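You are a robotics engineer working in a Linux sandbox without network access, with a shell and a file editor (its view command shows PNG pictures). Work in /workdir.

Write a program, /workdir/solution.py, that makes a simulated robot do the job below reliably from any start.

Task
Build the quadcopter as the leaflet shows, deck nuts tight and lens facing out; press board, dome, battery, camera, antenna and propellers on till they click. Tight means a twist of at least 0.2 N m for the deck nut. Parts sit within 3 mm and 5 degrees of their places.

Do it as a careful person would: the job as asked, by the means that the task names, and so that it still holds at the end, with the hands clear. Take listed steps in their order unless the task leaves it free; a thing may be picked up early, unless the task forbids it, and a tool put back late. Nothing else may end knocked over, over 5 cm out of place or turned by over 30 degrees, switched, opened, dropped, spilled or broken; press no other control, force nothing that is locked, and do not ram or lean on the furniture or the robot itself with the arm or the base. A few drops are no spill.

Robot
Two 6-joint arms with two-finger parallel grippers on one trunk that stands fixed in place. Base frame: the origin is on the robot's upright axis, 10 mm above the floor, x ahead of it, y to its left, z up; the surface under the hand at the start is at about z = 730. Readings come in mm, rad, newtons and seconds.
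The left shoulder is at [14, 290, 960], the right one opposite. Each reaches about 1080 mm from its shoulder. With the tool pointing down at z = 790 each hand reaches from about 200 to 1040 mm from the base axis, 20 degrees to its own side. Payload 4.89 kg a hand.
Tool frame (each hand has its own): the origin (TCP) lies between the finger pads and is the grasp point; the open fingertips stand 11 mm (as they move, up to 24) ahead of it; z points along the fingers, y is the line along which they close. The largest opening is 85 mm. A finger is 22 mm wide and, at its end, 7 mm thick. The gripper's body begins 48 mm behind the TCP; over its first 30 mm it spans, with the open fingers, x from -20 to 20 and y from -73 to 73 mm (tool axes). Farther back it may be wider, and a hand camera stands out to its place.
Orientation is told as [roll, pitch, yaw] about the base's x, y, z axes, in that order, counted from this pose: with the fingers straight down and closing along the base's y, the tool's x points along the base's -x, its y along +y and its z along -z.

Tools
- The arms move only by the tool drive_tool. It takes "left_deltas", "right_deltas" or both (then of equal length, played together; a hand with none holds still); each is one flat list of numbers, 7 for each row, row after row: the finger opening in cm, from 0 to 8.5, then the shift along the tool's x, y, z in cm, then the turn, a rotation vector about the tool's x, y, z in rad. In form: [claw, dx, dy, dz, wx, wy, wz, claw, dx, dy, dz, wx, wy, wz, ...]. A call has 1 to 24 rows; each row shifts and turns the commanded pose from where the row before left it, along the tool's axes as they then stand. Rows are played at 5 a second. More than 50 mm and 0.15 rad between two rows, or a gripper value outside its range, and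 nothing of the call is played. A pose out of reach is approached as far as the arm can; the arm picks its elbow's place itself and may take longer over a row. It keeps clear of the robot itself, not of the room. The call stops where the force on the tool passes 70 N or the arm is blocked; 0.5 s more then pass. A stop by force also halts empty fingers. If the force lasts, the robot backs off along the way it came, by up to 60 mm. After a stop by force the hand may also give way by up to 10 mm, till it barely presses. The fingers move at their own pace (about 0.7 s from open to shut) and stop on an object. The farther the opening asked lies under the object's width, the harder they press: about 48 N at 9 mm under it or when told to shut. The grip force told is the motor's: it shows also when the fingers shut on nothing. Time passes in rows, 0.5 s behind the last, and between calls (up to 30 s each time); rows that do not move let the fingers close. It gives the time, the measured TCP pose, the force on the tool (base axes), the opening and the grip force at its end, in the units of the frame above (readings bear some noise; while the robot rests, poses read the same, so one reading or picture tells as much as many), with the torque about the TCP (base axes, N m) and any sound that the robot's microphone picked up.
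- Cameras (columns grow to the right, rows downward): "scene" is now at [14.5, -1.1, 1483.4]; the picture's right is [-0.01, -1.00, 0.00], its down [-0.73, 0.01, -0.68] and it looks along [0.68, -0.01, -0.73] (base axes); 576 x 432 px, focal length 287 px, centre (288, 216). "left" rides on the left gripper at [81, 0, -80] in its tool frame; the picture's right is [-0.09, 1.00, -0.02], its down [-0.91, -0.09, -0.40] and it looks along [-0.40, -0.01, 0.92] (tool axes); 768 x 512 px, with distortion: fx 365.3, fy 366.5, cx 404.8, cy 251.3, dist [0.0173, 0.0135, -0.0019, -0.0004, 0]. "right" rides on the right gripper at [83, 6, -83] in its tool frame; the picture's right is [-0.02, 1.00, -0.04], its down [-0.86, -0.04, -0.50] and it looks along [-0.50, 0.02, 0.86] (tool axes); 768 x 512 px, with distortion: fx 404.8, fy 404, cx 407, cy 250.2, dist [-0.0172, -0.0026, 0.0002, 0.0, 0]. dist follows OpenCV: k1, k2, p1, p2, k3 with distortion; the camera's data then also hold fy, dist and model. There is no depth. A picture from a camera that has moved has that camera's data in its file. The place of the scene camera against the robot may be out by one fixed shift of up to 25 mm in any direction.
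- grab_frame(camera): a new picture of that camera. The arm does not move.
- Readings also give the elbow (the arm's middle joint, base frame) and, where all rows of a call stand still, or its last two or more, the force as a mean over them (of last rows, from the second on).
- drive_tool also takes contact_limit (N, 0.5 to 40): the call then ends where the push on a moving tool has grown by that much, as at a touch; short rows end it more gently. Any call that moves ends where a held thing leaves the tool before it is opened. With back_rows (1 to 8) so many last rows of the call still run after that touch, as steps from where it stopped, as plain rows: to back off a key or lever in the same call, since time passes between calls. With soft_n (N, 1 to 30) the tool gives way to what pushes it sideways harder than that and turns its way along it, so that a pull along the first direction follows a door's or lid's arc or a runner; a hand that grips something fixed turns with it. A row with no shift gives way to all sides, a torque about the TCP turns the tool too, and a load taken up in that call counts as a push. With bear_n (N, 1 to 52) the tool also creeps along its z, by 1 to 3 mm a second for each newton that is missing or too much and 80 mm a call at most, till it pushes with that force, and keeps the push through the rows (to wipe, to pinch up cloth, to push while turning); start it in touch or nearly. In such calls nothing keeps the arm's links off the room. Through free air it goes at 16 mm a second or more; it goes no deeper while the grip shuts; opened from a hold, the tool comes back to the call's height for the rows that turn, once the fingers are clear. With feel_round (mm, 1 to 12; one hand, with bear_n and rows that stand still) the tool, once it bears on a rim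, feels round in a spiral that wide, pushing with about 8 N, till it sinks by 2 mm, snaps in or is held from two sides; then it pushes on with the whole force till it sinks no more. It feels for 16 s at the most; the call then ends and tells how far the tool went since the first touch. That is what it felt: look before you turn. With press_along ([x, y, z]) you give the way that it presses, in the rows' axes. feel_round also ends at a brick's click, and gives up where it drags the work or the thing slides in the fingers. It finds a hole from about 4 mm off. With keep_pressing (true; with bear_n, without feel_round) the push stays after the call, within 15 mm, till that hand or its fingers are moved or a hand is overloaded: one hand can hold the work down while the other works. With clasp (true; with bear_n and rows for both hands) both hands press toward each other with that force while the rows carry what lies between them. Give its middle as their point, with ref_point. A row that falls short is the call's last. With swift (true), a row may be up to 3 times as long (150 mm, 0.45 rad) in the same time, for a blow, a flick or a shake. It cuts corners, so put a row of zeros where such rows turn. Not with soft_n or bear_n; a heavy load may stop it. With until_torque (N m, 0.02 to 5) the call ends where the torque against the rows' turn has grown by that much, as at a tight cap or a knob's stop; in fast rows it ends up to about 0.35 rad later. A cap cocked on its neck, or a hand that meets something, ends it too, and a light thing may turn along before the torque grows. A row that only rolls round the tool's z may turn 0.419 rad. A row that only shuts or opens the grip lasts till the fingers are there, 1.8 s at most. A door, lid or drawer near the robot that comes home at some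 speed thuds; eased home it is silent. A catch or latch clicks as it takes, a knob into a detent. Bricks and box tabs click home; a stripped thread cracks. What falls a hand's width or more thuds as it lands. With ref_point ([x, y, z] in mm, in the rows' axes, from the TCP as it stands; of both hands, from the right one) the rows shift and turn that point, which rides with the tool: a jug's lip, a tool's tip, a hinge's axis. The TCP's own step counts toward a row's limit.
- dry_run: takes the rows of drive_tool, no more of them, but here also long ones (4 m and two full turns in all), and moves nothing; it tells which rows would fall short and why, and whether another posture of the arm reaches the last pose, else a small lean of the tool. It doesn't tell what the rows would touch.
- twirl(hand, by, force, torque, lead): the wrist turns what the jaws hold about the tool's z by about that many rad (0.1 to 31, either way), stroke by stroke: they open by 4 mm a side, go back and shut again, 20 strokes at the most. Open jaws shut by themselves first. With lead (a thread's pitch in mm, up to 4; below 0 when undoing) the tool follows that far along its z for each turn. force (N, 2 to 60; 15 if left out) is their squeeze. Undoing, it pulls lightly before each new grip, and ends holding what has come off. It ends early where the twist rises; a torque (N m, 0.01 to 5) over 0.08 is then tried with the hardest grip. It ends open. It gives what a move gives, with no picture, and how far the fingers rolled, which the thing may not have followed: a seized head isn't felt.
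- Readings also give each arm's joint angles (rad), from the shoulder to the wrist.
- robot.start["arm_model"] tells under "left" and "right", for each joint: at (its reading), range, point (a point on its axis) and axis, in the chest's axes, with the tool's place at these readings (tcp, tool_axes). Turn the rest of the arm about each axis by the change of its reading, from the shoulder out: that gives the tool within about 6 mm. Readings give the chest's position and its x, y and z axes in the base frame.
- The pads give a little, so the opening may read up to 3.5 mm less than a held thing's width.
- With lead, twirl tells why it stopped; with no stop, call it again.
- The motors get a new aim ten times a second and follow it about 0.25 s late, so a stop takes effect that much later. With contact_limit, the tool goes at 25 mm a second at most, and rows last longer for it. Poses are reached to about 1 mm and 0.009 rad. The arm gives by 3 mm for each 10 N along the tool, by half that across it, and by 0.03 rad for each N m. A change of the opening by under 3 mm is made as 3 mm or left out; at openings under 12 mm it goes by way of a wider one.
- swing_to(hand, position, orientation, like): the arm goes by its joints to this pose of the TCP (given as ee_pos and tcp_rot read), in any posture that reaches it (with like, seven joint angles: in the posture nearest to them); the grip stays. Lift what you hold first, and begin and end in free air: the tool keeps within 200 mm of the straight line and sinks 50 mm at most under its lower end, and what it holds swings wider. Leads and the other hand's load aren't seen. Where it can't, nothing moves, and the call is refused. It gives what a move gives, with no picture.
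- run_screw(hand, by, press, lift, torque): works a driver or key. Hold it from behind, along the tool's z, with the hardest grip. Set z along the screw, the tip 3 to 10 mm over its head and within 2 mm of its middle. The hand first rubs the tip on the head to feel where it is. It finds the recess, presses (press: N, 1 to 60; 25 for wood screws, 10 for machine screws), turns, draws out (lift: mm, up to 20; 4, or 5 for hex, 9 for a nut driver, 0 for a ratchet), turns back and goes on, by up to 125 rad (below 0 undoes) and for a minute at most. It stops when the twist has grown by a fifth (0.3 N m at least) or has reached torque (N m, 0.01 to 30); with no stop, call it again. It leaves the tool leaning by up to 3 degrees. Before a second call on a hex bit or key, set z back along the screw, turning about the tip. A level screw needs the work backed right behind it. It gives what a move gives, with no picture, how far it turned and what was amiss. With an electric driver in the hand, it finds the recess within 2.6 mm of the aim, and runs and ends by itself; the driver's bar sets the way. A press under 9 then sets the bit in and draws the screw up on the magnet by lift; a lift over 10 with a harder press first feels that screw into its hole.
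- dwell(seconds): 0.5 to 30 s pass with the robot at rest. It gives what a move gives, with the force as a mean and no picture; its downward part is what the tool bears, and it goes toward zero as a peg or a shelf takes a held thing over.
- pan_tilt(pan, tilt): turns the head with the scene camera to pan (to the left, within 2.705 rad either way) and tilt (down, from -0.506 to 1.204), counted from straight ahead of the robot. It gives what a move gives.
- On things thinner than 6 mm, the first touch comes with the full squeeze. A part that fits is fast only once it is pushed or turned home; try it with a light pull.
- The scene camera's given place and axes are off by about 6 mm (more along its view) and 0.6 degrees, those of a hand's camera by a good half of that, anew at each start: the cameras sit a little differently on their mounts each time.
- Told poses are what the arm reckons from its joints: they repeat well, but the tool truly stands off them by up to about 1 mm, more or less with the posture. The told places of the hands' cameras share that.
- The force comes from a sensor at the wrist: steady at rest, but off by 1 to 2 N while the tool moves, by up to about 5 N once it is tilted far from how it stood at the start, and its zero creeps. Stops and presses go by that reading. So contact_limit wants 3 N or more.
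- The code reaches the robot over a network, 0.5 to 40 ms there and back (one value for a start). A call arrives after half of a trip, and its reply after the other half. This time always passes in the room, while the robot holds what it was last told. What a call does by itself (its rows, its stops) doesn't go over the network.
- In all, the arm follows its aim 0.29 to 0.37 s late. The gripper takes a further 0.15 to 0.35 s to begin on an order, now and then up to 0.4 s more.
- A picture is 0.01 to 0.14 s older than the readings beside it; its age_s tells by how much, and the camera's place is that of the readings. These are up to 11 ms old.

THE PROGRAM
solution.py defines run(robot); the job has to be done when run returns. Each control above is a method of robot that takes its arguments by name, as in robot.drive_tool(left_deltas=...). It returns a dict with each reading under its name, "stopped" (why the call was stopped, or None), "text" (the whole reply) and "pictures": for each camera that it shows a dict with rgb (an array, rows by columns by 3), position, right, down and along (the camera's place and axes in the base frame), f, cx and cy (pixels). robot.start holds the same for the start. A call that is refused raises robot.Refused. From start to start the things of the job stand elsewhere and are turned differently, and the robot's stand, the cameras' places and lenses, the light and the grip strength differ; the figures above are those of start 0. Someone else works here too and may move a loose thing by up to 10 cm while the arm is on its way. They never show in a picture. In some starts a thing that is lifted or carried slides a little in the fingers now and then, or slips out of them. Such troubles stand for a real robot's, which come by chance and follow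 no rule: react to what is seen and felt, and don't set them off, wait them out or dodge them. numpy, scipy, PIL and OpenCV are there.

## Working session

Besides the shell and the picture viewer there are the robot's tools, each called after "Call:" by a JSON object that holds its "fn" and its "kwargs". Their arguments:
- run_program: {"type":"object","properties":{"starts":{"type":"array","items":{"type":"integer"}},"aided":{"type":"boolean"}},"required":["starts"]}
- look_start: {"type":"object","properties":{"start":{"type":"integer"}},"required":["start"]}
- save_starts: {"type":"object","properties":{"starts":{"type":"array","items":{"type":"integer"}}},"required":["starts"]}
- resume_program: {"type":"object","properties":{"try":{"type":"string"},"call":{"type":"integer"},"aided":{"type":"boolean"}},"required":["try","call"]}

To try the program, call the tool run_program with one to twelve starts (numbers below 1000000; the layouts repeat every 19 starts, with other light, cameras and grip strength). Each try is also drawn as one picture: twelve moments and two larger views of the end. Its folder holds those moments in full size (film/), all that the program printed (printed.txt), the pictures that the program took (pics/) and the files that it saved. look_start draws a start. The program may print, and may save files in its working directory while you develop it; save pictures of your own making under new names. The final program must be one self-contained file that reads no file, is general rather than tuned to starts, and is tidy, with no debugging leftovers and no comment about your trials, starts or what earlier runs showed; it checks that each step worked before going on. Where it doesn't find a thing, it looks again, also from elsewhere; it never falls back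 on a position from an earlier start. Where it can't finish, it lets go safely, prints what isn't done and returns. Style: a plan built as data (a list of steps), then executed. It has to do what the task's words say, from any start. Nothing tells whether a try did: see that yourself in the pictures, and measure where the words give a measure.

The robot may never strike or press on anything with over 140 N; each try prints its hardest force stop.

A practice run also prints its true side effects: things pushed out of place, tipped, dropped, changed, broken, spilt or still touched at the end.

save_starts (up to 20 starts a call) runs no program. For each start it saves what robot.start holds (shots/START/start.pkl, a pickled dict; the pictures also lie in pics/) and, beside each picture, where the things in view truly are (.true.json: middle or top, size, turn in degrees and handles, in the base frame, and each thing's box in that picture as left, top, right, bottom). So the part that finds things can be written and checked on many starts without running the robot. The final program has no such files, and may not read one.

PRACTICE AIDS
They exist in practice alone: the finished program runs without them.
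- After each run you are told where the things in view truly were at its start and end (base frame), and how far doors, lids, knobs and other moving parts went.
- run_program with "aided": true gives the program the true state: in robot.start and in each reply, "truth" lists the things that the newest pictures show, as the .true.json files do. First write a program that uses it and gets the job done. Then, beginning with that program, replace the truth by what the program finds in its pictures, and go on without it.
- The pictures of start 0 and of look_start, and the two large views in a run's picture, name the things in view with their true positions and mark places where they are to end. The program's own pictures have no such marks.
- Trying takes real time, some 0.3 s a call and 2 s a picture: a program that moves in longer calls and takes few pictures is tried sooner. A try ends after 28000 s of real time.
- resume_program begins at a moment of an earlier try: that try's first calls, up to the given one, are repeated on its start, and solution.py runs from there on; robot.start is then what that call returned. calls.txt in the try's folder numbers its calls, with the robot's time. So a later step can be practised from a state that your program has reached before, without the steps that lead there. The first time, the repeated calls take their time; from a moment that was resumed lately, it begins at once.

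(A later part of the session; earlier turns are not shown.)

```bash
cd /workdir && cat src/c_view.py src/d_table.py
```

```text
# ----------------------------------------------------------------------------
# Pictures, and fitting shapes to their edges
# ----------------------------------------------------------------------------


def sample(image, pixels, mode=cv2.INTER_LINEAR):
    """The image's values at pixels of any array shape; zero outside it."""
    flat = np.asarray(pixels, np.float32).reshape(-1, 2)
    padded = np.resize(flat, (-(-len(flat) // 1024), 1024, 2))
    values = cv2.remap(image, padded, None, mode).reshape(-1, *image.shape[2:])
    return values[:len(flat)].reshape(pixels.shape[:-1] + image.shape[2:])


class View:
    """One picture with its camera's pose, and the bodies (shape, pose, swell) that block the sight."""

    def __init__(self, picture, correction=np.eye(4)):
        self.rgb = np.ascontiguousarray(picture["rgb"], np.float32)
        u, _, v = np.linalg.svd(np.column_stack([picture["right"], picture["down"], picture["along"]]))
        self.told = shift(*picture["position"])
        self.told[:3, :3] = u @ v
        self.pose = self.told @ correction
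        self.focal = np.array([picture["f"], picture.get("fy", picture["f"])])
        self.centre = np.array([picture["cx"], picture["cy"]])
        self.lens = np.asarray(picture.get("dist", np.zeros(5)), float)
        self.blockers = []
        self.fields = {}

    @property
    def eye(self):
        return self.pose[:3, 3]

    def project(self, points, camera=None):
        local = apply(inverse(self.pose if camera is None else camera), points)
        depth = np.maximum(local[..., 2], 1.0)
        x, y = np.clip(local[..., 0] / depth, -1.6, 1.6), np.clip(local[..., 1] / depth, -1.2, 1.2)
        k1, k2, p1, p2, k3 = self.lens
        r2 = x * x + y * y
        radial = 1 + r2 * (k1 + r2 * (k2 + r2 * k3))
        bent = (x * radial + 2 * p1 * x * y + p2 * (r2 + 2 * x * x), y * radial + p1 * (r2 + 2 * y * y) + 2 * p2 * x * y)
        return np.stack(bent, -1) * self.focal + self.centre

    def rays(self, pixels):
        straight = cv2.undistortPoints(((pixels - self.centre) / self.focal)[:, None], np.eye(3), self.lens)[:, 0]
        return np.c_[straight, np.ones(len(straight))] @ self.pose[:3, :3].T

    def sees(self, points, others=(), border=4):
        """Which points are inside the picture and not behind a blocker or one of the other bodies."""
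        pixels = self.project(points)
        seen = ((pixels > border) & (pixels < np.array(self.rgb.shape[1::-1]) - 1 - border)).all(-1)
        for shape, pose, swell in [*self.blockers, *others]:
            if seen.any():
                back = inverse(pose)
                seen[seen] = ~shape.hides(apply(back, points[seen]), apply(back, self.eye), swell)
        return seen

    def open_sight(self):
        """For every fourth pixel, 1 where no blocker is in the way."""
        rows, columns = self.rgb.shape[:2]
        pixels = np.stack(np.meshgrid(np.arange(0, columns, 4), np.arange(0, rows, 4)), -1)
        far = self.eye + 1000 * self.rays(pixels.reshape(-1, 2))
        return self.sees(far).reshape(pixels.shape[:2]).astype(np.float32)

    def edges_of(self, shape, pose, others=()):
        index = shape.seen_edges(apply(inverse(pose), self.eye))
        return index[self.sees(apply(pose, shape.points[index]), others)]

    def trace(self, shape, pose, index):
        """Pixels of a shape's edge points, and the edges' normals in the picture."""
        pixels = self.project(apply(pose, shape.points[index]))
        along = unit(self.project(apply(pose, shape.points[index] + 0.1 * shape.tangents[index])) - pixels)
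        return pixels, np.c_[-along[:, 1], along[:, 0]]

    def edge_field(self, blur):
        """Cosine and sine of twice the edge normal's angle, scaled by the edge's (saturating) strength."""
        if blur not in self.fields:
            if blur:
                self.fields[blur] = cv2.GaussianBlur(self.edge_field(0), (0, 0), blur)
            else:
                smooth = cv2.GaussianBlur(self.rgb, (0, 0), 0.6)
                gx, gy = (cv2.Scharr(smooth, -1, dx, 1 - dx, scale=1 / 32) for dx in (1, 0))
                xx, xy, yy = (gx * gx).mean(2), (gx * gy).mean(2), (gy * gy).mean(2)
                strength = xx + yy
                level = 0.5 * (strength + cv2.dilate(strength, np.ones((3, 3)))) + 25
                self.fields[0] = np.dstack([xx - yy, 2 * xy]) / level[..., None]
        return self.fields[blur]

    def agreement(self, pixels, normals, blur=0):
        """From -1 to 1: how well the picture's edges run along the given ones."""
        values = sample(self.edge_field(blur), pixels)
        return values[..., 0] * (normals[:, 0] ** 2 - normals[:, 1] ** 2) + values[..., 1] * 2 * normals.prod(1)

    def nearest_edges(self, pixels, normals, reach):
        """For each pixel, the offset along its normal to the likeliest edge, and a confidence from 0 to 1."""
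        steps = np.arange(-reach - 1.5, reach + 1.75, 0.5)
        along = np.c_[normals[:, 1], -normals[:, 0]]
        grid = pixels[:, None] + normals[:, None] * steps[:, None]
        profile = sum(sample(self.rgb, grid + side * along[:, None], cv2.INTER_CUBIC) for side in (-1, 0, 1)) / 3
        slope = np.sqrt(((profile[:, 3:] - profile[:, :-3]) ** 2).mean(2)) / 1.5
        places = steps[1:-4] + 0.75
        before, peak, after = slope[:, :-2], slope[:, 1:-1], slope[:, 2:]
        merit = np.where((peak >= before) & (peak > after), np.sqrt(peak) * np.exp(-(places / reach) ** 2), 0)
        best = np.arange(len(pixels)), merit.argmax(1)
        bend = np.minimum(before[best] + after[best] - 2 * peak[best], -1e-6)
        offset = places[best[1]] + 0.25 * np.clip((before[best] - after[best]) / bend, -1, 1)
        return offset, (merit[best] > 0) * peak[best] ** 2 / (peak[best] ** 2 + 64)


@dataclass
class Match:
    """Edge points of a shape, and the lines in one picture on which they should lie."""
    view: View
    index: np.ndarray
    points: np.ndarray
    targets: np.ndarray
    normals: np.ndarray
    weights: np.ndarray

    @classmethod
    def find(cls, view, shape, pose, reach, others=()):
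        index = view.edges_of(shape, pose, others)
        if len(index) < 6:
            return None
        pixels, normals = view.trace(shape, pose, index)
        offset, confidence = view.nearest_edges(pixels, normals, reach)
        targets = pixels + offset[:, None] * normals
        return cls(view, index, shape.points[index], targets, normals, confidence * shape.weights[index])

    def misses(self, points, camera=None):
        return ((self.view.project(points, camera) - self.targets) * self.normals).sum(1)


def gauss_newton(misses, weights, guess, spread, slack):
    """Minimise the misses (pixels), toning down those over the slack, with a prior of the given spread about zero."""
    for _ in range(3):
        miss = misses(guess)
        rates = np.column_stack([(misses(guess + 1e-4 * step) - miss) / 1e-4 for step in np.eye(len(guess))])
        trust = weights ** 2 / (1 + (miss / slack) ** 2)
        guess = guess - np.linalg.solve((rates.T * trust) @ rates + np.diag(spread ** -2.0), (rates.T * trust) @ miss + guess / spread ** 2)
    return guess


def about(pivot, six):
    """The motion that shifts along and turns about the pivot's axes."""
    return pivot @ nudge(six) @ inverse(pivot)


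def pivot_of(shape, pose, axes=None):
    pivot = np.eye(4) if axes is None else axes.copy()
    pivot[:3, 3] = apply(pose, shape.middle)
    return pivot


def align(views, shape, pose, span, step, swing=0.0, others=(), axes=None):
    """Search a grid of shifts along the axes' x and y, and turns about their z, for the best edge agreement."""
    pivot = pivot_of(shape, pose, axes)
    offsets = np.arange(-np.ceil(span / step), np.ceil(span / step) + 1) * step
    grid = np.stack(np.meshgrid(offsets, offsets), -1).reshape(-1, 2).astype(np.float32)
    turns = int(np.ceil(swing * shape.radius / step / 1.5))
    seen = [(view, view.edges_of(shape, pose, others)) for view in views]
    seen = [(view, index[::1 + len(index) // 300]) for view, index in seen if len(index) > 5]
    best = -np.inf, pose
    for angle in np.linspace(-swing, swing, 2 * turns + 1) if seen else ():
        turned = about(pivot, [0, 0, 0, 0, 0, angle]) @ pose
        total = 0
        for view, index in seen:
            pixels, normals = view.trace(shape, turned, index)
            points = apply(turned, shape.points[index])
            rates = np.stack([view.project(points + pivot[:3, k]) - pixels for k in (0, 1)]).astype(np.float32)
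            moved = pixels.astype(np.float32) + np.tensordot(grid, rates, 1)
            blur = int(np.clip(round(0.45 * step * float(norm(rates).mean())), 0, 3))
            total = total + view.agreement(moved, normals, blur).sum(1)
        if total.max() > best[0]:
            best = total.max(), about(pivot, [*grid[total.argmax()], 0, 0, 0, angle]) @ pose
    return best[1]


def refine(views, bodies, spread, reaches=(3, 2, 1.5), others=(), axes=None, prior=None):
    """Move rigidly joined bodies (shape, pose) onto the pictures' edges and give the first one's pose.
    The spread is the uncertainty of the prior pose, along and about the axes."""
    shape, pose = bodies[0]
    prior = pose if prior is None else prior
    pivot = pivot_of(shape, prior, axes)
    start = inverse(pivot) @ pose @ inverse(prior) @ pivot
    six = np.r_[start[:3, 3], rotvec(start)]
    bodies = [(body, prior @ inverse(pose) @ place) for body, place in bodies]
    spread = np.asarray(spread, float)
    for reach in reaches:
        moved = [(body, about(pivot, six) @ place, -0.1) for body, place in bodies]
        matches = [(Match.find(view, body, moved[k][1], reach, [*others, *moved[:k], *moved[k + 1:]]), place)
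                   for view in views for k, (body, place) in enumerate(bodies)]
        matches = [(match, apply(place, match.points)) for match, place in matches if match]
        if not matches:
            break

        def misses(trial):
            motion = about(pivot, trial)
            return np.concatenate([match.misses(apply(motion, points)) for match, points in matches])

        six = gauss_newton(misses, np.concatenate([match.weights for match, _ in matches]), six, spread, reach / 3)
    return about(pivot, six) @ prior


def edge_score(views, shape, pose, others=()):
    """Mean agreement of the shape's visible edges with the pictures; zero if too little of it is in sight."""
    values = []
    for view in views:
        index = view.edges_of(shape, pose, others)
        if len(index) > 12:
            values.append(view.agreement(*view.trace(shape, pose, index)))
    return float(np.concatenate(values).mean()) if values else 0.0


# ----------------------------------------------------------------------------
# The table top as a grid of cells
# ----------------------------------------------------------------------------

CELL = 2.0
GRID = np.stack(np.meshgrid(np.arange(260, 1020, CELL), np.arange(-780, 780, CELL), indexing="ij"), -1)


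def disc(radius):
    return cv2.getStructuringElement(cv2.MORPH_ELLIPSE, (2 * round(radius / CELL) + 1,) * 2)


def morph(mask, operation, radius):
    return cv2.morphologyEx(mask.astype(np.uint8), operation, disc(radius)) > 0


def distances(mask):
    """How far each cell lies outside the mask; negative inside it."""
    outside, inside = (cv2.distanceTransform(part.astype(np.uint8), cv2.DIST_L2, 5) for part in (~mask, mask))
    return CELL * np.clip(outside - inside, -500, 500)


def cells(points):
    """Column and row in the grid."""
    return ((np.asarray(points)[..., :2] - GRID[0, 0]) / CELL)[..., ::-1]


def paint(layer, points, value=1):
    """Fill the convex outline of the points."""
    cv2.fillConvexPoly(layer, cv2.convexHull(np.int32(cells(points).round())), value)
    return layer


def patches(mask, least, most=np.inf):
    """The places of the cells of each connected patch whose area lies between the bounds."""
    _, labels, stats, _ = cv2.connectedComponentsWithStats(mask.astype(np.uint8), connectivity=4)
    areas = stats[:, cv2.CC_STAT_AREA] * CELL ** 2
    return [labels == k for k in np.flatnonzero((areas > least) & (areas < most)) if k]


class Sheet:
    """A picture laid flat on the table, its colours balanced against the grey of the mat."""

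    def __init__(self, view, z):
        self.view, self.z = view, z
        points = np.dstack([GRID, np.full(GRID.shape[:2], z)])
        pixels = view.project(points)
        steep = norm(GRID - view.eye[:2]) < 1.6 * (view.eye[2] - z)
        self.seen = steep & (sample(view.open_sight(), pixels / 4) > 0.99)
        rgb = sample(cv2.GaussianBlur(view.rgb, (0, 0), 0.9), pixels) + 4
        greyish = self.seen & (rgb.min(2) > np.maximum(50, 0.75 * rgb.max(2)))
        rgb /= np.median(rgb[greyish], axis=0) if greyish.any() else 128
        self.hue, self.saturation, self.light = cv2.split(cv2.cvtColor(rgb, cv2.COLOR_RGB2HSV))
        level = np.log(rgb.mean(2))
        slope = np.hypot(*(cv2.Sobel(level, -1, dx, 1 - dx, scale=1 / 8) for dx in (1, 0)))
        self.marked = self.seen & ((self.saturation > 0.09) | (slope > 0.06))
        plain = patches(morph(self.seen & ~self.marked, cv2.MORPH_OPEN, 6), 0)
        self.bare = max(plain, key=np.sum, default=np.zeros_like(self.seen))

    def tinted(self, hue, width, saturation):
        return self.seen & (np.abs((self.hue - hue + 180) % 360 - 180) < width) & (self.saturation > saturation) & (self.light > 0.3)

    def place(self, patch, height):
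        """Where the middle of a patch lies if it shows something at that height."""
        eye = self.view.eye
        return eye[:2] + (GRID[patch].mean(0) - eye[:2]) * (1 - height / (eye[2] - self.z))
```

```bash
cd /workdir && cat src/e_find.py
```

```text
# ----------------------------------------------------------------------------
# Finding the frame in uncalibrated pictures, and calibrating a camera on it
# ----------------------------------------------------------------------------


def levelled(pose, z=None):
    return shift(*pose[:2, 3], pose[2, 3] if z is None else z) @ turn(z=heading(pose))


@cache
def sized_frame(scale):
    return Shape(*frame_solids(), scale)


def size_up(view, pose, span, swing):
    """The frame's edge score, scale and pose as they appear in one picture."""
    def fit(scale, near, *search):
        place = align([view], sized_frame(scale), near, *search)
        return edge_score([view], sized_frame(scale), place), scale, place

    _, scale, pose = best(fit(scale, pose, span, 2.5, swing) for scale in np.arange(84, 110, 3) / 100)
    _, scale, pose = best(fit(round(scale + step / 100, 2), pose, 3, 0.75, 0.03) for step in range(-3, 4))
    pose = refine([view], [(sized_frame(scale), pose)], (3, 3, 3, 0.01, 0.01, 0.05))
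    return edge_score([view], sized_frame(scale), pose), scale, pose


def best(fits):
    return max(fits, key=lambda fit: fit[0], default=None)


def in_sight(views, shape, pose, share=0.9):
    """The views that show most of a body, the nearest first."""
    points = apply(pose, shape.points[::1 + len(shape.points) // 60])
    return sorted((view for view in views if view.sees(points).mean() >= share), key=lambda view: norm(view.eye - points.mean(0)))


def spot_frame(views, z):
    """The frame's rough pose, or None: it is a long grey thing with bare mat around it."""
    sheets = [Sheet(view, z) for view in views]
    seen = np.maximum(sum(sheet.seen for sheet in sheets), 1).astype(np.float32)
    bare = [morph(sheet.bare, cv2.MORPH_OPEN, 14) for sheet in sheets]
    grey = sum(sheet.seen & ~free & (sheet.saturation < 0.25) for sheet, free in zip(sheets, bare)) / seen
    bare = sum(bare) / seen
    offsets = GRID[:131, :131] - GRID[65, 65]
    angles, likeness = np.arange(18) * np.pi / 18, []
    for angle in angles:
        along, across = np.moveaxis(np.abs(offsets @ turn(z=angle)[:2, :2]), 2, 0)
        outside = np.maximum(along - 90, across - 33)
        zones = (grey, outside < 0), (bare, (outside > 10) & (outside < 30))
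        likeness.append(sum(cv2.filter2D(layer, -1, zone / zone.sum()) for layer, zone in zones))
    likeness = np.array(likeness)
    for _ in range(5):
        k, row, column = np.unravel_index(likeness.argmax(), likeness.shape)
        likeness[:, norm(GRID - GRID[row, column]) < 30] = 0
        middle = shift(*GRID[row, column], z) @ turn(z=angles[k])
        found = best(size_up(view, middle @ turn(z=angle) @ shift(11), 28, 0.2)
                     for view in in_sight(views, sized_frame(1.0), middle, 0.75)[:3] for angle in (0, np.pi))
        dbg("frame fit", found and found[0])  #DBG
        if found and found[0] > 0.3:
            return levelled(found[2])
    return None


def calibrate(views, pose):
    """From one camera's pictures of the frame: the correction of the camera's told pose, the frame's pose,
    the kit's scale and the worst picture's edge score."""
    _, scales, placed = zip(*(size_up(view, pose, 25, 0.06) for view in views))
    shapes = [sized_frame(scale) for scale in scales]
    spread = np.array([4, 4, 4, 0.01, 0.01, 0.01, 20, 20, 20, 0.0005, 0.0005, 0.2, 0.1])
    guess = np.zeros(13)
    for reach, slack in ((2, 20), (4, 1.5), (3, 1), (2, 0.6), (2, 0.6), (1.5, 0.5)):
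        matches = [Match.find(view, shape, place, reach) for view, shape, place in zip(views, shapes, placed)]
        if not all(matches):
            return np.eye(4), pose, 1.0, 0.0

        def misses(trial):
            moved, correction = pose @ nudge(trial[6:12]), nudge(trial)
            return np.concatenate([match.misses(apply(moved, match.points * (1 + trial[12]) / scale), match.view.told @ correction)
                                   for match, scale in zip(matches, scales)])

        guess = gauss_newton(misses, 0.3 * np.concatenate([match.weights for match in matches]), guess, spread, slack)
        scale, place = 1 + guess[12], pose @ nudge(guess[6:12])
        scales, shapes, placed = zip(*[(scale, Shape(*frame_solids(), scale), place)] * len(views))
        for view in views:
            view.pose = view.told @ nudge(guess)
    return nudge(guess), place, scale, min(edge_score([view], shapes[0], place) for view in views)


# ----------------------------------------------------------------------------
# What lies where
# ----------------------------------------------------------------------------

CLUTTER_HEIGHT, BOX_HEIGHT, WALL_HEIGHT = 42.0, 60.0, 280.0
WALL_SLOPE = 0.2  # the leaflet stands recede with height
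SURE, FAIR = 0.8, 0.55  # edge scores, as shares of a kind's usual one
RESTING = (8, 8, 0.001, 1e-5, 1e-5, 0.2)  # how far a pose may be off its guess
LEANING = (8, 8, 2, 0.05, 0.05, 0.2)
UP = np.array([0.0, 0.0, 1.0])


@dataclass(eq=False)
class Part:
    kind: Kind
    shape: Shape
    pose: np.ndarray
    rests: bool = True  # on the bare table, so that its height and tilt are known
    score: float = 1.0

    @property
    def middle(self):
        return apply(self.pose, self.shape.middle)

    def body(self, swell=0.5):
        return self.shape, self.pose, swell


class Table:
    """The mat, the things on it that are not of the kit, and the kit's parts."""

    def __init__(self, z, scale):
        self.z, self.scale = z, scale
        self.shapes = {kind: Shape(*kind.solids, scale) for kind in (FRAME, *LOOSE)}
        self.parts = []
        self.mat = np.zeros(GRID.shape[:2], bool)
        self.wall = self.clutter = self.boxes = distances(self.mat)

    def rested(self, kind, pose):
        """The pose, raised or lowered till the part touches the table."""
        return shift(z=self.z - apply(pose, self.shapes[kind].corners)[:, 2].min()) @ pose

    def around(self, place, *but):
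        return [part for part in self.parts if part not in but and norm(part.middle[:2] - place[:2]) < 130 + part.shape.radius]

    def covered(self, sheet, margin, parts=None):
        """The cells that parts, by default all known ones, hide in a picture."""
        layer, eye = np.zeros(self.mat.shape, np.uint8), sheet.view.eye
        for part in self.parts if parts is None else parts:
            for solid in part.shape.solids:
                corners = apply(part.pose, solid)
                behind = eye + (corners - eye) * (eye[2] - self.z) / np.maximum(eye[2] - corners[:, 2:], 10)
                paint(layer, np.vstack([corners, behind]) if margin else behind)
        return morph(layer, cv2.MORPH_DILATE, margin)

    def outline(self, sheets):
        """Find the mat's extent, and the wall of leaflet stands behind it."""
        seen = sum(sheet.seen for sheet in sheets)
        bare = morph(sum(sheet.bare for sheet in sheets) > 0.5 * seen, cv2.MORPH_CLOSE, 4)
        free = morph(bare | (sum(self.covered(sheet, 14) & sheet.seen for sheet in sheets) > 0.4 * seen), cv2.MORPH_OPEN, 20)
        behind = ~np.maximum.accumulate(free[::-1], axis=0)[::-1] & (GRID[..., 0] > 760)
        self.mat = paint(np.zeros(self.mat.shape, np.uint8), GRID[morph(bare, cv2.MORPH_OPEN, 20)]) > 0
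        self.wall = distances(morph(behind & (self.mat[GRID[:, 0, 0] > 760].any(0) | (seen == 0)), cv2.MORPH_CLOSE, 50))

    def chart(self, sheets):
        """Mark what is neither bare mat nor a known part."""
        bare = sum(sheet.bare for sheet in sheets)
        unknown = [sheet.marked & ~self.covered(sheet, 8) for sheet in sheets]
        purple = sum(sheet.tinted(*PURPLE) & marked for sheet, marked in zip(sheets, unknown))
        self.clutter = distances(morph(morph((sum(unknown) > bare) & self.mat, cv2.MORPH_OPEN, 4), cv2.MORPH_CLOSE, 6))
        self.boxes = distances(morph(purple > bare, cv2.MORPH_OPEN, 16))

    def room(self, points):
        """How far each point stays from the things that are not of the kit."""
        height, places = points[:, 2] - self.z, np.clip(cells(points), 0, np.array(self.mat.shape[::-1]) - 1)
        wall = np.maximum(sample(self.wall, places) + WALL_SLOPE * height, height - WALL_HEIGHT)
        things = [np.maximum(sample(layer, places), height - top) for layer, top in ((self.clutter, CLUTTER_HEIGHT), (self.boxes, BOX_HEIGHT))]
        return np.min([wall / 3, *things], axis=0)

    def seeds(self, kind, sheet):
        """Places in a picture where an unknown thing has about the colour and size of this kind."""
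        _, height, area, _ = kind.patch
        if kind.tint:
            mask = morph(morph(sheet.tinted(*kind.tint), cv2.MORPH_CLOSE, 6) & ~self.covered(sheet, 2), cv2.MORPH_OPEN, 2)
        else:
            mask = sheet.seen & self.mat & ~morph(sheet.bare, cv2.MORPH_OPEN, 10) & ~self.covered(sheet, 4)
            mask = morph(mask & ~morph(sheet.saturation > 0.2, cv2.MORPH_DILATE, 2), cv2.MORPH_OPEN, 0.2 * area ** 0.5)
        places = [sheet.place(patch, height) for patch in patches(mask, 0.3 * area, 2.6 * area)]
        near = (morph(self.mat, cv2.MORPH_DILATE, 6) & (self.wall > -60)).astype(np.float32)
        return [place for place in places if sample(near, cells(place)[None])[0] > 0.5]

    def guesses(self, kind, place, rests):
        """Poses in which the kind's patch lies at a place, each with the range of turns that it stands for."""
        for rest in rests:
            folds = kind.folds if abs(rest[2, 2]) > 0.9 else 1
            count = max(1, 12 // folds) if folds else 1
            for k in range(count):
                pose = shift(*place) @ turn(z=k * np.pi / 6) @ rest @ shift(-self.scale * kind.patch[0], 0, -self.scale * kind.patch[1])
                yield self.rested(kind, pose), np.pi / 12 * (folds > 0)

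    def settle(self, part, views):
        """The part with its pose refined; if it lies about as it would on the bare table, it is taken to lie just so."""
        others = [other.body() for other in self.around(part.middle)]
        pose, rests = part.pose, False
        if part.kind.leans:
            pose = refine(views, [(part.shape, pose)], LEANING, others=others)
        lean = min((np.cross(pose[:3, :3] @ rest[2, :3], UP) for rest in part.kind.rests), key=norm)
        resting = self.rested(part.kind, about(pivot_of(part.shape, pose), [0, 0, 0, *lean]) @ pose)
        if not part.kind.leans or norm(apply(resting, part.shape.corners) - apply(pose, part.shape.corners)).max() < 2.5:
            pose, rests = refine(views, [(part.shape, resting)], RESTING, others=others), True
        return replace(part, pose=pose, rests=rests, score=edge_score(views, part.shape, pose, others) / part.kind.crisp)

    def follow(self, part, views, span=5.0, swing=0.06):
        """Update a part's pose from new pictures. False if they do not show it near where it was."""
        self.parts.remove(part)
        others = [other.body() for other in self.around(part.middle)]
        pose = align(views, part.shape, part.pose, span, 1 + span / 50, swing, others)
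        found = self.settle(replace(part, pose=pose), views)
        self.parts.append(part)
        dbg("follow", part.kind.name, found.score, P6(inverse(part.pose) @ found.pose), found.rests)  #DBG
        if found.score > FAIR:
            part.pose, part.rests = found.pose, found.rests
        return found.score > FAIR

    def likeness(self, part, sheets):
        """The part's score, lessened where its outline lacks its colour or lies over bare mat."""
        outlines = [self.covered(sheet, 0, [part]) & sheet.seen for sheet in sheets]
        size = max(1, sum(outline.sum() for outline in outlines))
        bare = sum((morph(sheet.bare, cv2.MORPH_OPEN, 14) & outline).sum() for sheet, outline in zip(sheets, outlines))
        tints = [sheet.tinted(*part.kind.tint) if part.kind.tint else sheet.saturation < 0.2 for sheet in sheets]
        tinted = sum((tint & outline).sum() for tint, outline in zip(tints, outlines))
        share = max(1, tinted) / size / part.kind.patch[3]
        return float(part.score * min(1.0, 2.2 * share, 2.2 / share) - 2 * max(0.0, bare / size - 0.15))

    def identify(self, kind, place, sheets):
        """The part of this kind that fits the pictures best near a place."""
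        shape = self.shapes[kind]
        around = np.vstack([ring(share * shape.radius, self.z + 10, place, 8) for share in (0.3, 0.9, 1.5)])
        sheets = sorted(sheets, key=lambda sheet: norm(sheet.view.eye - around[0]) * (4 - 3 * sheet.view.sees(around).mean()))[:3]
        views = [sheet.view for sheet in sheets]
        poses = [align(views[:2], shape, pose, 12, 2, swing) for pose, swing in self.guesses(kind, place, kind.rests + kind.leans)]
        poses = sorted(poses, key=lambda pose: -edge_score(views, shape, pose))[:3]
        fits = [self.settle(Part(kind, shape, align(views, shape, pose, 2, 0.7, 0.04)), views) for pose in poses]
        return max((replace(part, score=self.likeness(part, sheets)) for part in fits), key=lambda part: part.score)

    def spot(self, wanted, sheets):
        """Add parts of the wanted kinds (one entry for each part) that the pictures show: sure fits first, then fair ones."""
        wanted, fair = list(wanted), []

        def admit(part):
            if part.kind in wanted and all(norm(part.middle - other.middle) > 14 for other in self.parts):
                wanted.remove(part.kind)
                self.parts.append(part)

        for kind in dict.fromkeys(wanted):
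            seeds = [place for sheet in sheets for place in self.seeds(kind, sheet)]
            for _ in range(12):
                if not seeds or kind not in wanted:
                    break
                near = max((norm(seeds - place) < 9 for place in seeds), key=np.sum)
                part = self.identify(kind, np.array(seeds)[near].mean(0), sheets)
                CANDS.append(part)  #DBG
                seeds = list(np.array(seeds)[~near])
                if part.score > SURE:
                    admit(part)
                elif part.score > FAIR:
                    fair.append(part)
        for part in sorted(fair, key=lambda part: -part.score):
            admit(part)
```

```bash
cd /workdir && cat src/f_hand.py src/g_handle.py
```

```text
# ----------------------------------------------------------------------------
# The hands
# ----------------------------------------------------------------------------

DOWN = np.diag([-1.0, 1.0, -1.0, 1.0])
WIDE = 85.0
GIVE = np.array([0.17, 0.17, 0.38])  # mm per newton, along the tool's axes


class Setback(Exception):
    """Something did not go as planned; the step is tried afresh."""


def fingertip(opening):
    """How far the fingertips stand ahead of the TCP."""
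    return float(np.interp(opening, [0, 20, 30, 40, 50, 60, 70, 85], [23.6, 23.6, 23.1, 22.1, 20.7, 18.7, 16.1, 10.8]))


@cache
def gripper(opening):
    tip, half = fingertip(opening), opening / 2
    solids = [lathe([(38, -280), (38, -90)], sides=12), np.vstack([oblong(16, 42, -90), oblong(16, 42, -70), oblong(16, 22, -48)])]
    for sign in SIGNS:
        solids.append(block(11, 3.3, tip - 38, tip, (0, sign * (half + 3.3))))
        solids.append(block(9, 3.2, tip - 42, tip - 6.5, (0, sign * (half + 9.8))))
        link = [(half, tip - 38), (half + 13, tip - 39), (half + 29, tip - 44), (half + 31, tip - 55),
                (62 + 0.2 * half, -62 - 0.6 * half), (8, -70)]
        solids.append(np.array([(x, sign * y, z) for x in (-18, 18) for y, z in link]))
    return Shape(solids, pitch=4)


class Chain:
    """An arm's kinematics."""

    def __init__(self, model, chest):
        self.used = np.flatnonzero(norm(np.array(model["axis"])) > 0.5)
        self.at, self.limits = np.array(model["at"])[self.used], np.array(model["range"])[self.used]
        self.points = apply(chest, np.array(model["point"])[self.used])
        self.axes = unit(np.array(model["axis"])[self.used] @ chest[:3, :3].T)
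        self.tool = chest @ shift(*model["tcp"]) @ turn(*rotvec(np.array(model["tool_axes"]).T))

    def forward(self, joints):
        motion, points, axes = np.eye(4), [], []
        for point, axis, angle in zip(self.points, self.axes, joints - self.at):
            points.append(apply(motion, point))
            axes.append(motion[:3, :3] @ axis)
            step = turn(*axis * angle)
            step[:3, 3] = point - step[:3, :3] @ point
            motion = motion @ step
        return motion @ self.tool, np.array(points), np.array(axes)

    def solve(self, pose):
        """Joint angles for a tool pose in the posture that the arm works in, or None if that is out of easy reach."""
        joints = self.at.copy()
        for _ in range(30):
            tool, points, axes = self.forward(joints)
            error = np.r_[(pose[:3, 3] - tool[:3, 3]) / 400, np.cross(tool[:3, 2], pose[:3, 2])]
            if norm(error) < 1e-3:
                break
            rates = np.c_[np.cross(axes, tool[:3, 3] - points) / 400, axes].T
            step = rates.T @ np.linalg.solve(rates @ rates.T + 1e-3 * np.eye(6), error)
            joints += step * min(1.0, 0.5 / np.abs(step).max())
        else:
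            return None
        joints[-1] = wrap(joints[-1] + heading(inverse(tool) @ pose) * np.sign(axes[-1] @ tool[:3, 2]))
        inside = ((joints > self.limits[:, 0] + 0.1) & (joints < self.limits[:, 1] - 0.1)).all()
        return joints if inside and np.sin(joints[2]) > 0.3 and np.sin(joints[4]) > 0.4 else None


class Hand:
    """One arm with its gripper and camera."""

    def __init__(self, robot, side, sign):
        self.robot, self.side, self.sign, self.reply = robot, side, sign, robot.start
        self.chain = Chain(robot.start["arm_model"][side], shift(*robot.start["chest position"]))
        self.parking = shift(330, sign * 560, 1020) @ DOWN
        self.aim = self.pose
        self.opening = WIDE
        self.correction = np.eye(4)
        self.mounts = [inverse(self.pose) @ View(robot.start["pictures"][side]).told]
        self.heard = ""
        self.held = None  # a part, with its pose in the tool's axes
        self.held_width = 0.0

    def reading(self, name):
        return np.array(self.reply[f"{self.side}_{name}"], float)

    @property
    def pose(self):
        angles = Rotation.from_euler("xyz", self.reading("tcp_rot")).as_rotvec()
        return shift(*self.reading("ee_pos")) @ turn(*angles) @ DOWN

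    @property
    def width(self):
        return float(self.reading("grip_width"))

    @property
    def force(self):
        return self.reading("ft_force")

    @property
    def mount(self):
        """The camera's told pose in the tool's axes."""
        mean = np.mean(self.mounts[:12], axis=0)
        return shift(*mean[:3, 3]) @ turn(*rotvec(mean))

    def outline(self, opening):
        """Points on the gripper and its camera, in the tool's axes."""
        return np.vstack([gripper(round(opening)).points, apply(self.mount, block(22, 22, -35, 3))])

    def take(self, reply):
        self.reply = reply
        self.heard += f" {reply.get('heard', '')}"
        dbg_reply(self, reply)  #DBG
        return reply["stopped"]

    def drive(self, poses, opening=None, rest=0, **options):
        """Play tool poses, one for each row, and some rows of rest. Gives the reason if the move was stopped."""
        if opening is not None:
            self.opening = float(np.clip(opening, 0, WIDE))
        poses = list(poses) or [self.aim]
        poses += poses[-1:] * rest
        stopped = None
        for chunk in np.array_split(poses, -(-len(poses) // 24)):
            rows = []
            for pose in chunk:
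                step = inverse(self.aim) @ pose
                rows += [self.opening / 10, *step[:3, 3] / 10, *rotvec(step)]
                self.aim = pose
            stopped = self.take(self.robot.drive_tool(**{f"{self.side}_deltas": [float(x) for x in rows]}, **options))
            if stopped:
                break
        if stopped or "bear_n" in options or "soft_n" in options:
            self.resync()
        elif norm(self.force) < 2.5:
            miss = inverse(self.aim) @ self.pose
            self.aim = self.aim @ nudge(np.r_[miss[:3, 3] * (norm(miss[:3, 3]) > 1.1), rotvec(miss) * (norm(rotvec(miss)) > 0.01)])
        if self.held and (self.width < 0.5 * self.held_width or "left the tool" in (stopped or "")):
            part, self.held = self.held, None
            raise Setback(f"the {part.kind.name} has slipped out of the fingers")
        return stopped

    def resync(self):
        """Take the commanded pose from the readings, allowing for how far the arm gives."""
        push = -self.pose[:3, :3].T @ self.force
        self.aim = self.pose @ shift(*GIVE * push * (norm(push) > 4))

    def line(self, pose, speed=200.0, **options):
        """Move straight to a tool pose, at a speed in mm a second."""
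        start = self.aim
        spin = rotvec(inverse(start) @ pose)
        way = pose[:3, 3] - start[:3, 3]
        rows = int(max(1, np.ceil(max(norm(way) * 5 / speed, norm(spin) / 0.14))))
        return self.drive([shift(*way * t) @ start @ turn(*spin * t) for t in np.arange(1, rows + 1) / rows], **options)

    def feel(self, pose, speed=25.0):
        """Move straight to a tool pose but stop at a touch. Gives how far short the tool has stayed."""
        self.line(pose, speed, rest=1, contact_limit=4)
        return apart(self.pose, pose)[0]

    def rise(self, height, speed=60.0):
        return self.line(shift(z=height) @ self.aim, speed)

    def grip(self, opening):
        self.drive([], opening, rest=3)

    def route(self, pose, height, bow):
        """Tool poses that go up to a height, across with the joints' own turn and a bow toward the robot, and to a pose."""
        goal = self.chain.solve(pose)
        if goal is None:
            raise Setback("a pose is out of reach")
        now = self.reading("joint angles")[self.chain.used]
        first, last = (shift(z=max(0.0, height - end[2, 3])) @ end for end in (self.aim, pose))
        misses = [rotvec(inverse(self.chain.forward(joints)[0]) @ end) for joints, end in ((now, first), (goal, last))]
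        fine = [shift(z=z) @ self.aim for z in np.arange(0, first[2, 3] - self.aim[2, 3], 3.0)]
        for angle in np.linspace(0, np.pi, int(3 + max(apart(first, last)[0] / 3 + bow, np.abs(goal - now).sum() / 0.015))):
            t = (1 - np.cos(angle)) / 2
            between = self.chain.forward(now + t * (goal - now))[0] @ turn(*(1 - t) * misses[0] + t * misses[1])
            between[:3, 3] = (1 - t) * first[:3, 3] + t * last[:3, 3] - [bow * np.sin(angle), 0, 0]
            fine.append(between)
        fine += [shift(z=z) @ pose for z in np.arange(0, last[2, 3] - pose[2, 3], 3.0)[::-1]]
        rows = [self.aim]
        for here, ahead in zip(fine, fine[1:]):
            distance, angle = apart(rows[-1], ahead)
            if distance > 45 or angle > 0.145 or abs(ahead[2, 3] - rows[-1][2, 3]) > 25:
                rows.append(here)
        return rows[1:] + [pose]

    def look(self):
        view = View(self.robot.grab_frame(camera=self.side)["pictures"][self.side], self.correction)
        self.mounts.append(inverse(self.pose) @ view.told)
        view.tool = view.told @ inverse(self.mount)
        view.blockers = [(gripper(round(self.width)), view.tool, 1.0)]
        dbg_view(self, view)  #DBG
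        return view


# ----------------------------------------------------------------------------
# Looking about, and moving parts about the table
# ----------------------------------------------------------------------------

TABLE_Z = 735.0  # only a first guess
CARRY = 72.0  # the hand and its load travel this high above the table
STATIONS = ((480, 500), (690, 420), (690, 150), (680, -120), (480, -60), (480, 220))  # survey places, y to the hand's own side
SURVEY_Z = 1030.0
SIGHT = np.array([-np.sin(0.28), 0.0, np.cos(0.28)])  # where a hand's camera sees best, in the tool's axes
MARGIN = 9.0  # the fingers open this much wider than the part


@dataclass
class Way:
    """How a hand takes a part, where it puts it, and which parts are in its way."""
    cost: float
    hand: Hand
    part: Part
    grip: np.ndarray
    width: float
    goal: np.ndarray
    blockers: list


class Handler:
    """Both hands, and what they know of the table."""

    def __init__(self, robot):
        self.hands = [Hand(robot, "right", -1), Hand(robot, "left", 1)]
        self.table = Table(TABLE_Z, 1.0)
        self.frame = None  # the frame with all that is fitted to it, as one part
        self.loose = [kind for kind in LOOSE for _ in range(kind.count)]
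        self.site = np.zeros_like(self.table.mat)  # the cells to keep clear for building
        self.snags = []  # tool poses at which a grasp has failed

    # Moving

    def travel(self, hand, pose, opening=None):
        """Go to a tool pose by a route over everything on the table, with the other hand out of the way."""
        for other in self.hands:
            if other is not hand and pose is not hand.parking and apart(other.pose, other.parking)[0] > 20:
                self.travel(other, other.parking)
        points = self.bulk(hand)
        height = max(self.over(hand, end)[2, 3] for end in (hand.aim, pose))

        def room(poses):
            return min(self.table.room(apply(tool, points[::5])).min() for tool in poses)

        wanted = min(10.0, room([shift(z=max(0.0, height - end[2, 3])) @ end for end in (hand.aim, pose)]) - 1)
        for lift, bow in ((0, 0), (0, 60), (0, 140), (WALL_HEIGHT - CARRY + 20, 0)):
            route = hand.route(pose, height + lift, bow)
            if room([pose] * (len(route) < 2) + [tool for tool in route if tool[2, 3] > height - 1] or [pose]) >= wanted:
                break
        stopped = hand.drive(route, opening, rest=1)
        if stopped or apart(hand.pose, pose)[0] > 5:
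            raise Setback(f"the {hand.side} hand did not get where it was sent ({stopped or 'it fell short'})")

    def bulk(self, hand):
        """Points on a hand and its load, in the tool's axes."""
        load = [apply(hand.held.pose, hand.held.shape.corners)] if hand.held else []
        return np.vstack([hand.outline(hand.width), oblong(11, 12, fingertip(0)), *load])

    def over(self, hand, pose):
        """The tool pose at travelling height above a pose."""
        return shift(z=self.table.z + CARRY - apply(pose, self.bulk(hand))[:, 2].min()) @ pose

    def viewpoint(self, hand, target, yaw, pitch):
        """A free tool pose within reach from which the hand's camera sees a point from close by, or None."""
        pose = turn(z=yaw) @ DOWN @ turn(y=pitch)
        pose[:3, 3] = target - pose[:3, :3] @ (hand.mount[:3, 3] + 220 * SIGHT)
        pose[2, 3] = max(pose[2, 3], self.over(hand, pose)[2, 3] + 10)
        for _ in range(14):
            if hand.chain.solve(pose) is None:
                pose = shift(*15 * unit(np.array([600, hand.sign * 300]) - pose[:2, 3]), 10) @ pose
            elif self.table.room(apply(pose, hand.outline(WIDE))).min() < 20:
                pose = shift(-12, 0, 10) @ pose
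            else:
                return pose
        return None

    # Looking

    def look_from(self, hand, poses):
        views = []
        for pose in poses:
            if pose is not None:
                self.travel(hand, pose, WIDE)
                views.append(hand.look())
        return views

    def look_over(self, hand, offset=(0, 0)):
        """Pictures of the hand's half of the table."""
        return self.look_from(hand, [shift(x + offset[0], hand.sign * (y + offset[1]), SURVEY_Z) @ DOWN for x, y in STATIONS])

    def get_bearings(self):
        """Find the frame, and on it the cameras' true places, the kit's size and the table's height; then find the rest."""
        surveys = [self.look_over(hand) for hand in self.hands]
        views = sum(surveys, [])
        rough = spot_frame(views, TABLE_Z)
        if rough is None:
            raise Setback("the frame is not to be seen")
        self.table.outline([Sheet(view, TABLE_Z) for view in views])
        fits = []
        for hand, survey in zip(self.hands[::-1], surveys[::-1]):
            angles = (-1.5, 0), (-0.7, -0.4), (0, 0.25), (0.7, -0.4), (1.5, 0)
            close = self.look_from(hand, [self.viewpoint(hand, apply(rough, (-11, 0, 14)), *pair) for pair in angles])
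            hand.correction, pose, scale, score = calibrate(in_sight(close + survey, sized_frame(1.0), rough), rough)
            dbg("calibrated", hand.side, P6(hand.correction), P6(pose), scale, score)  #DBG
            if score < 0.25:
                raise Setback("the pictures of the frame do not agree")
            fits.append((pose[2, 3], scale))
            for view in survey:
                view.pose = view.told @ hand.correction
        self.table = Table(*np.mean(fits, axis=0))
        self.frame = Part(FRAME, self.table.shapes[FRAME], levelled(pose, self.table.z))
        self.take_stock(views)

    def take_stock(self, views):
        """Find the loose parts and the other things in pictures of the whole table."""
        sheets = [Sheet(view, self.table.z) for view in views]
        self.table.parts = [self.frame]
        self.table.outline(sheets)
        self.table.spot(self.loose, sheets)
        self.table.outline(sheets)
        self.table.chart(sheets)
        dbg_table(self)  #DBG

    def survey(self):
        """Look the whole table over again."""
        views = [view for hand in self.hands for view in self.look_over(hand)]
        near = in_sight(views, self.frame.shape, self.frame.pose, 0.6)[:3]
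        if not (self.table.follow(self.frame, near) or self.table.follow(self.frame, near, 120, np.pi)):
            raise Setback("the frame is not to be seen")
        self.take_stock(views)

    def parts_of(self, kind):
        for _ in range(2):
            parts = [part for part in self.table.parts if part.kind is kind]
            if parts:
                return parts
            self.survey()
        raise Setback(f"no {kind.name} is to be seen")

    # Choosing a hand and a grip

    def grips(self, listed):
        """Tool poses in a part's axes, each with its width."""
        scale = self.table.scale
        return [(shift(x * scale, 0, z * scale + fingertip(width * scale)) @ turn(z=np.radians(angle + flip)) @ DOWN, width * scale)
                for x, z, width, angle in listed for flip in (0, 180)]

    def side_grips(self, part, lean):
        """Grips for a part on its side, with the tool leaning from the vertical toward the part's top."""
        pinch = apply(part.pose, self.table.scale * np.array([0, 0, 24]))
        toward = turn(z=np.arctan2(part.pose[1, 2], part.pose[0, 2]))
        tip = shift(*pinch[:2], self.table.z + 1.2) @ toward @ turn(y=lean) @ shift(-11 * (lean > 0), 0, fingertip(0))
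        return [(inverse(part.pose) @ tip @ turn(z=flip) @ DOWN, 12.6 * self.table.scale) for flip in (0, np.pi)]

    def strain(self, hand, pose, opening, part):
        """How awkward it is to hold a part with the tool at a pose, and which other parts the hand would touch there."""
        joints, points = hand.chain.solve(pose), apply(pose, hand.outline(opening))
        if joints is None or hand.chain.solve(shift(z=CARRY + 20) @ pose) is None or points[:, 2].min() < self.table.z + 0.2:
            return np.inf, []
        wrist = np.vstack([joint + lathe([(45, -55), (60, 0)], sides=8) for joint in hand.chain.forward(joints)[1][3:5]])
        if wrist[:, 2].min() < self.table.z + CARRY:
            return np.inf, []
        cost, blockers = 0.02 * joints[-1] ** 2 + 2 * max(0.0, 1 - self.table.room(np.vstack([points, wrist])).min() / 12) ** 2, []
        points = points[points[:, 2] < self.table.z + CARRY]
        for other in self.table.around(pose[:3, 3], part):
            gap, beside = (other.shape.distance(apply(inverse(other.pose), points + lift * UP)).min(initial=99) for lift in (0, 4))
            cost += max(0, 1 - beside / 5) ** 2
            if gap < (0.3 if other is self.frame else 1.5):
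                blockers.append(other)
        return cost + 10 * len(blockers) + 100 * (self.frame in blockers), blockers

    def ways(self, part, grips, goals):
        """The ways to bring a part to one of the goal poses."""
        known = {}

        def strain(hand, pose, width):
            key = hand, tuple(pose.round(3).flat)
            if key not in known:
                known[key] = self.strain(hand, pose, width + MARGIN, part)
            return known[key]

        for hand, (grip, width) in itertools.product(self.hands, grips):
            first, blockers = strain(hand, part.pose @ grip, width)
            first += 0.3 * (apart(hand.pose, hand.parking)[0] < 20)
            first += sum(3 * (distance < 8 and angle < 0.4) for distance, angle in (apart(snag, part.pose @ grip) for snag in self.snags))
            for goal in goals if first < np.inf else ():
                second, more = strain(hand, goal @ grip, width)
                if second < np.inf:
                    yield Way(first + second, hand, part, grip, width, goal, blockers + more)

    def free_spots(self, part, place):
        """Places off the site where there is room to put a part down, from the handiest one on."""
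        taken = (self.site | ~self.table.mat | (self.table.clutter < 8) | (self.table.wall < 50)).astype(np.uint8)
        for other in self.table.parts:
            if other is not part or not part.rests:
                paint(taken, apply(other.pose, other.shape.corners))
        lack = np.maximum(0, part.shape.radius + 28 - distances(taken > 0))
        cost = norm(GRID - place[:2]) + 0.7 * norm(GRID - [580, np.clip(place[1], -300, 300)]) + 15 * lack + 1e4 * (lack > 18)
        for _ in range(8):
            spot = GRID.reshape(-1, 2)[cost.argmin()]
            if cost.min() < 1e4:
                yield spot
            cost[norm(GRID - spot) < 60] = np.inf

    def poses_at(self, kind, spot, rest):
        middle = apply(rest, self.table.shapes[kind].middle)
        return [self.table.rested(kind, shift(*spot) @ turn(z=k * np.pi / 4) @ shift(*-middle) @ rest) for k in range(8)]

    # Taking and putting down

    def pick(self, way):
        """Take a part, and see how it sits in the hand."""
        hand, part = way.hand, way.part
        dbg("pick", part.kind.name, hand.side, way.cost, P6(part.pose), "grip", P6(way.grip @ DOWN))  #DBG
        self.travel(hand, self.over(hand, part.pose @ way.grip), way.width + MARGIN)
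        views = []
        for standoff in (apply(part.pose, part.shape.corners)[:, 2].max() - self.table.z + 4, 0):
            views.append(hand.look())
            if not self.table.follow(part, views):
                raise Setback(f"the {part.kind.name} is not where it was")
            if hand.feel(shift(z=min(standoff, 36)) @ part.pose @ way.grip) > 2.2:
                self.snags.append(part.pose @ way.grip)
                raise Setback(f"the fingers met something on their way to the {part.kind.name}")
        hand.grip(0)
        view = hand.look()
        if abs(hand.width + 1.3 - way.width) > 2.8 or not self.table.follow(part, [view], 2):
            self.snags.append(part.pose @ way.grip)
            hand.grip(way.width + MARGIN)
            raise Setback(f"the {part.kind.name} is not well between the fingers")
        self.table.parts.remove(part)
        hand.held, hand.held_width = replace(part, pose=inverse(view.tool) @ part.pose), hand.width
        dbg("in hand", P6(way.grip @ hand.held.pose))  #DBG
        hand.rise(20)

    def regard(self, hand):
        """Take a picture and update from it how the part sits in the hand; give the view, with that part as a blocker."""
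        view, part = hand.look(), hand.held
        pose, pads = view.tool @ part.pose, view.tool @ turn(x=np.pi / 2)
        found = refine([view], [(part.shape, pose)], (1, 0.001, 1, 1e-5, 1e-5, 1e-5), axes=pads)
        score = edge_score([view], part.shape, found) / part.kind.crisp
        dbg("regard", score, P6(inverse(view.tool) @ found @ inverse(part.pose)))  #DBG
        if score < FAIR or apart(pose, found)[0] > 0.5:
            found = align([view], part.shape, pose, 8, 0.8, 0.25, axes=pads)
            found = refine([view], [(part.shape, found)], (3, 3, 0.3, 0.002, 0.002, 0.1), axes=pads)
            score = edge_score([view], part.shape, found) / part.kind.crisp
            dbg("SLID", score, P6(inverse(view.tool) @ found @ inverse(part.pose)))  #DBG
        if score < FAIR:
            raise Setback(f"the {part.kind.name} has shifted in the fingers")
        part.pose = inverse(view.tool) @ found
        view.blockers.append((part.shape, found, 1.0))
        return view

    def let_go(self, hand):
        """Open the fingers and draw them back; give the part as it then lies."""
        part, hand.held = replace(hand.held, pose=hand.pose @ hand.held.pose), None
        hand.grip(hand.held_width + MARGIN)
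        hand.rise(40)
        return part

    def put_down(self, hand, goal):
        self.travel(hand, self.over(hand, goal @ inverse(hand.held.pose)))
        self.regard(hand)
        tool = goal @ inverse(hand.held.pose)
        if hand.feel(shift(z=4) @ tool) > 2 or hand.feel(shift(z=-4) @ tool, 8) > 7:
            raise Setback(f"something is in the way of the {hand.held.kind.name}")
        part = self.let_go(hand)
        self.table.parts.append(part)
        if part.kind is FRAME:
            self.frame = part
        if not self.table.follow(part, [hand.look()]):
            raise Setback(f"the {part.kind.name} has not stayed where it was put")
        return part

    def move(self, way, depth=0):
        """Carry out a way, or else clear the first part that is in it. True if the part has been moved."""
        for blocker in way.blockers:
            if blocker is not self.frame and depth < 3:
                self.set_aside(blocker, depth + 1)
                return False
        self.pick(way)
        self.put_down(way.hand, way.goal)
        return True

    def way_aside(self, part, grips, rest, suits=lambda goal: True):
        """The best way to a free spot, or None."""
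        ways = []
        for spot in self.free_spots(part, part.middle):
            ways += self.ways(part, grips, list(filter(suits, self.poses_at(part.kind, spot, rest))))
            if any(way.cost < 1.5 or way.blockers for way in ways):
                break
        return cheapest(ways)

    def set_aside(self, part, depth=0):
        """Put a part on a free spot. One on its side is stood up, or else laid where there is room to do that."""
        def leaning(lying):
            return [grip for lean in (0.8, 0.95, 0.65) for grip in self.side_grips(lying, lean)]

        def suits(goal):
            lying = replace(part, pose=goal)
            return any(self.strain(hand, goal @ grip, width + MARGIN, part)[0] < 0.5 for hand in self.hands for grip, width in leaning(lying))

        if tilt(part.pose) < 1:
            way = self.way_aside(part, self.grips(part.kind.grips + part.kind.spare), min(part.kind.rests, key=tilt))
        else:
            way = self.way_aside(part, leaning(part), min(part.kind.rests, key=tilt))
            if way is None or way.cost > 1.5:
                way = self.way_aside(part, self.side_grips(part, 0), shift(*-part.pose[:3, 3]) @ part.pose, suits) or way
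        if way is None:
            raise Setback(f"there is no way to move the {part.kind.name}")
        self.move(way, depth)

    def recover(self):
        """After a setback: put down what is held, get the hands clear and look the table over."""
        for hand in self.hands:
            hand.take(hand.robot.dwell(seconds=0.5))
            hand.resync()
            if not hand.held and hand.opening < hand.width - 2:
                hand.grip(hand.width + MARGIN)
            hand.rise(max(0.0, self.over(hand, hand.aim)[2, 3] - hand.aim[2, 3]))
            if hand.held:
                self.unload(hand)
        if self.frame:
            self.survey()

    def unload(self, hand):
        """Lower what the hand holds on to a free spot till it touches, and let go."""
        middle = apply(hand.pose, hand.held.middle)
        for spot in self.free_spots(hand.held, middle):
            pose = shift(*spot - middle[:2]) @ hand.pose
            if hand.chain.solve(pose) is not None and hand.chain.solve(shift(z=-CARRY) @ pose) is not None:
                self.travel(hand, pose)
                break
        hand.feel(shift(z=-CARRY - 20) @ hand.aim, 15)
        self.let_go(hand)


def cheapest(ways):
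    return min(ways, key=lambda way: way.cost, default=None)
```

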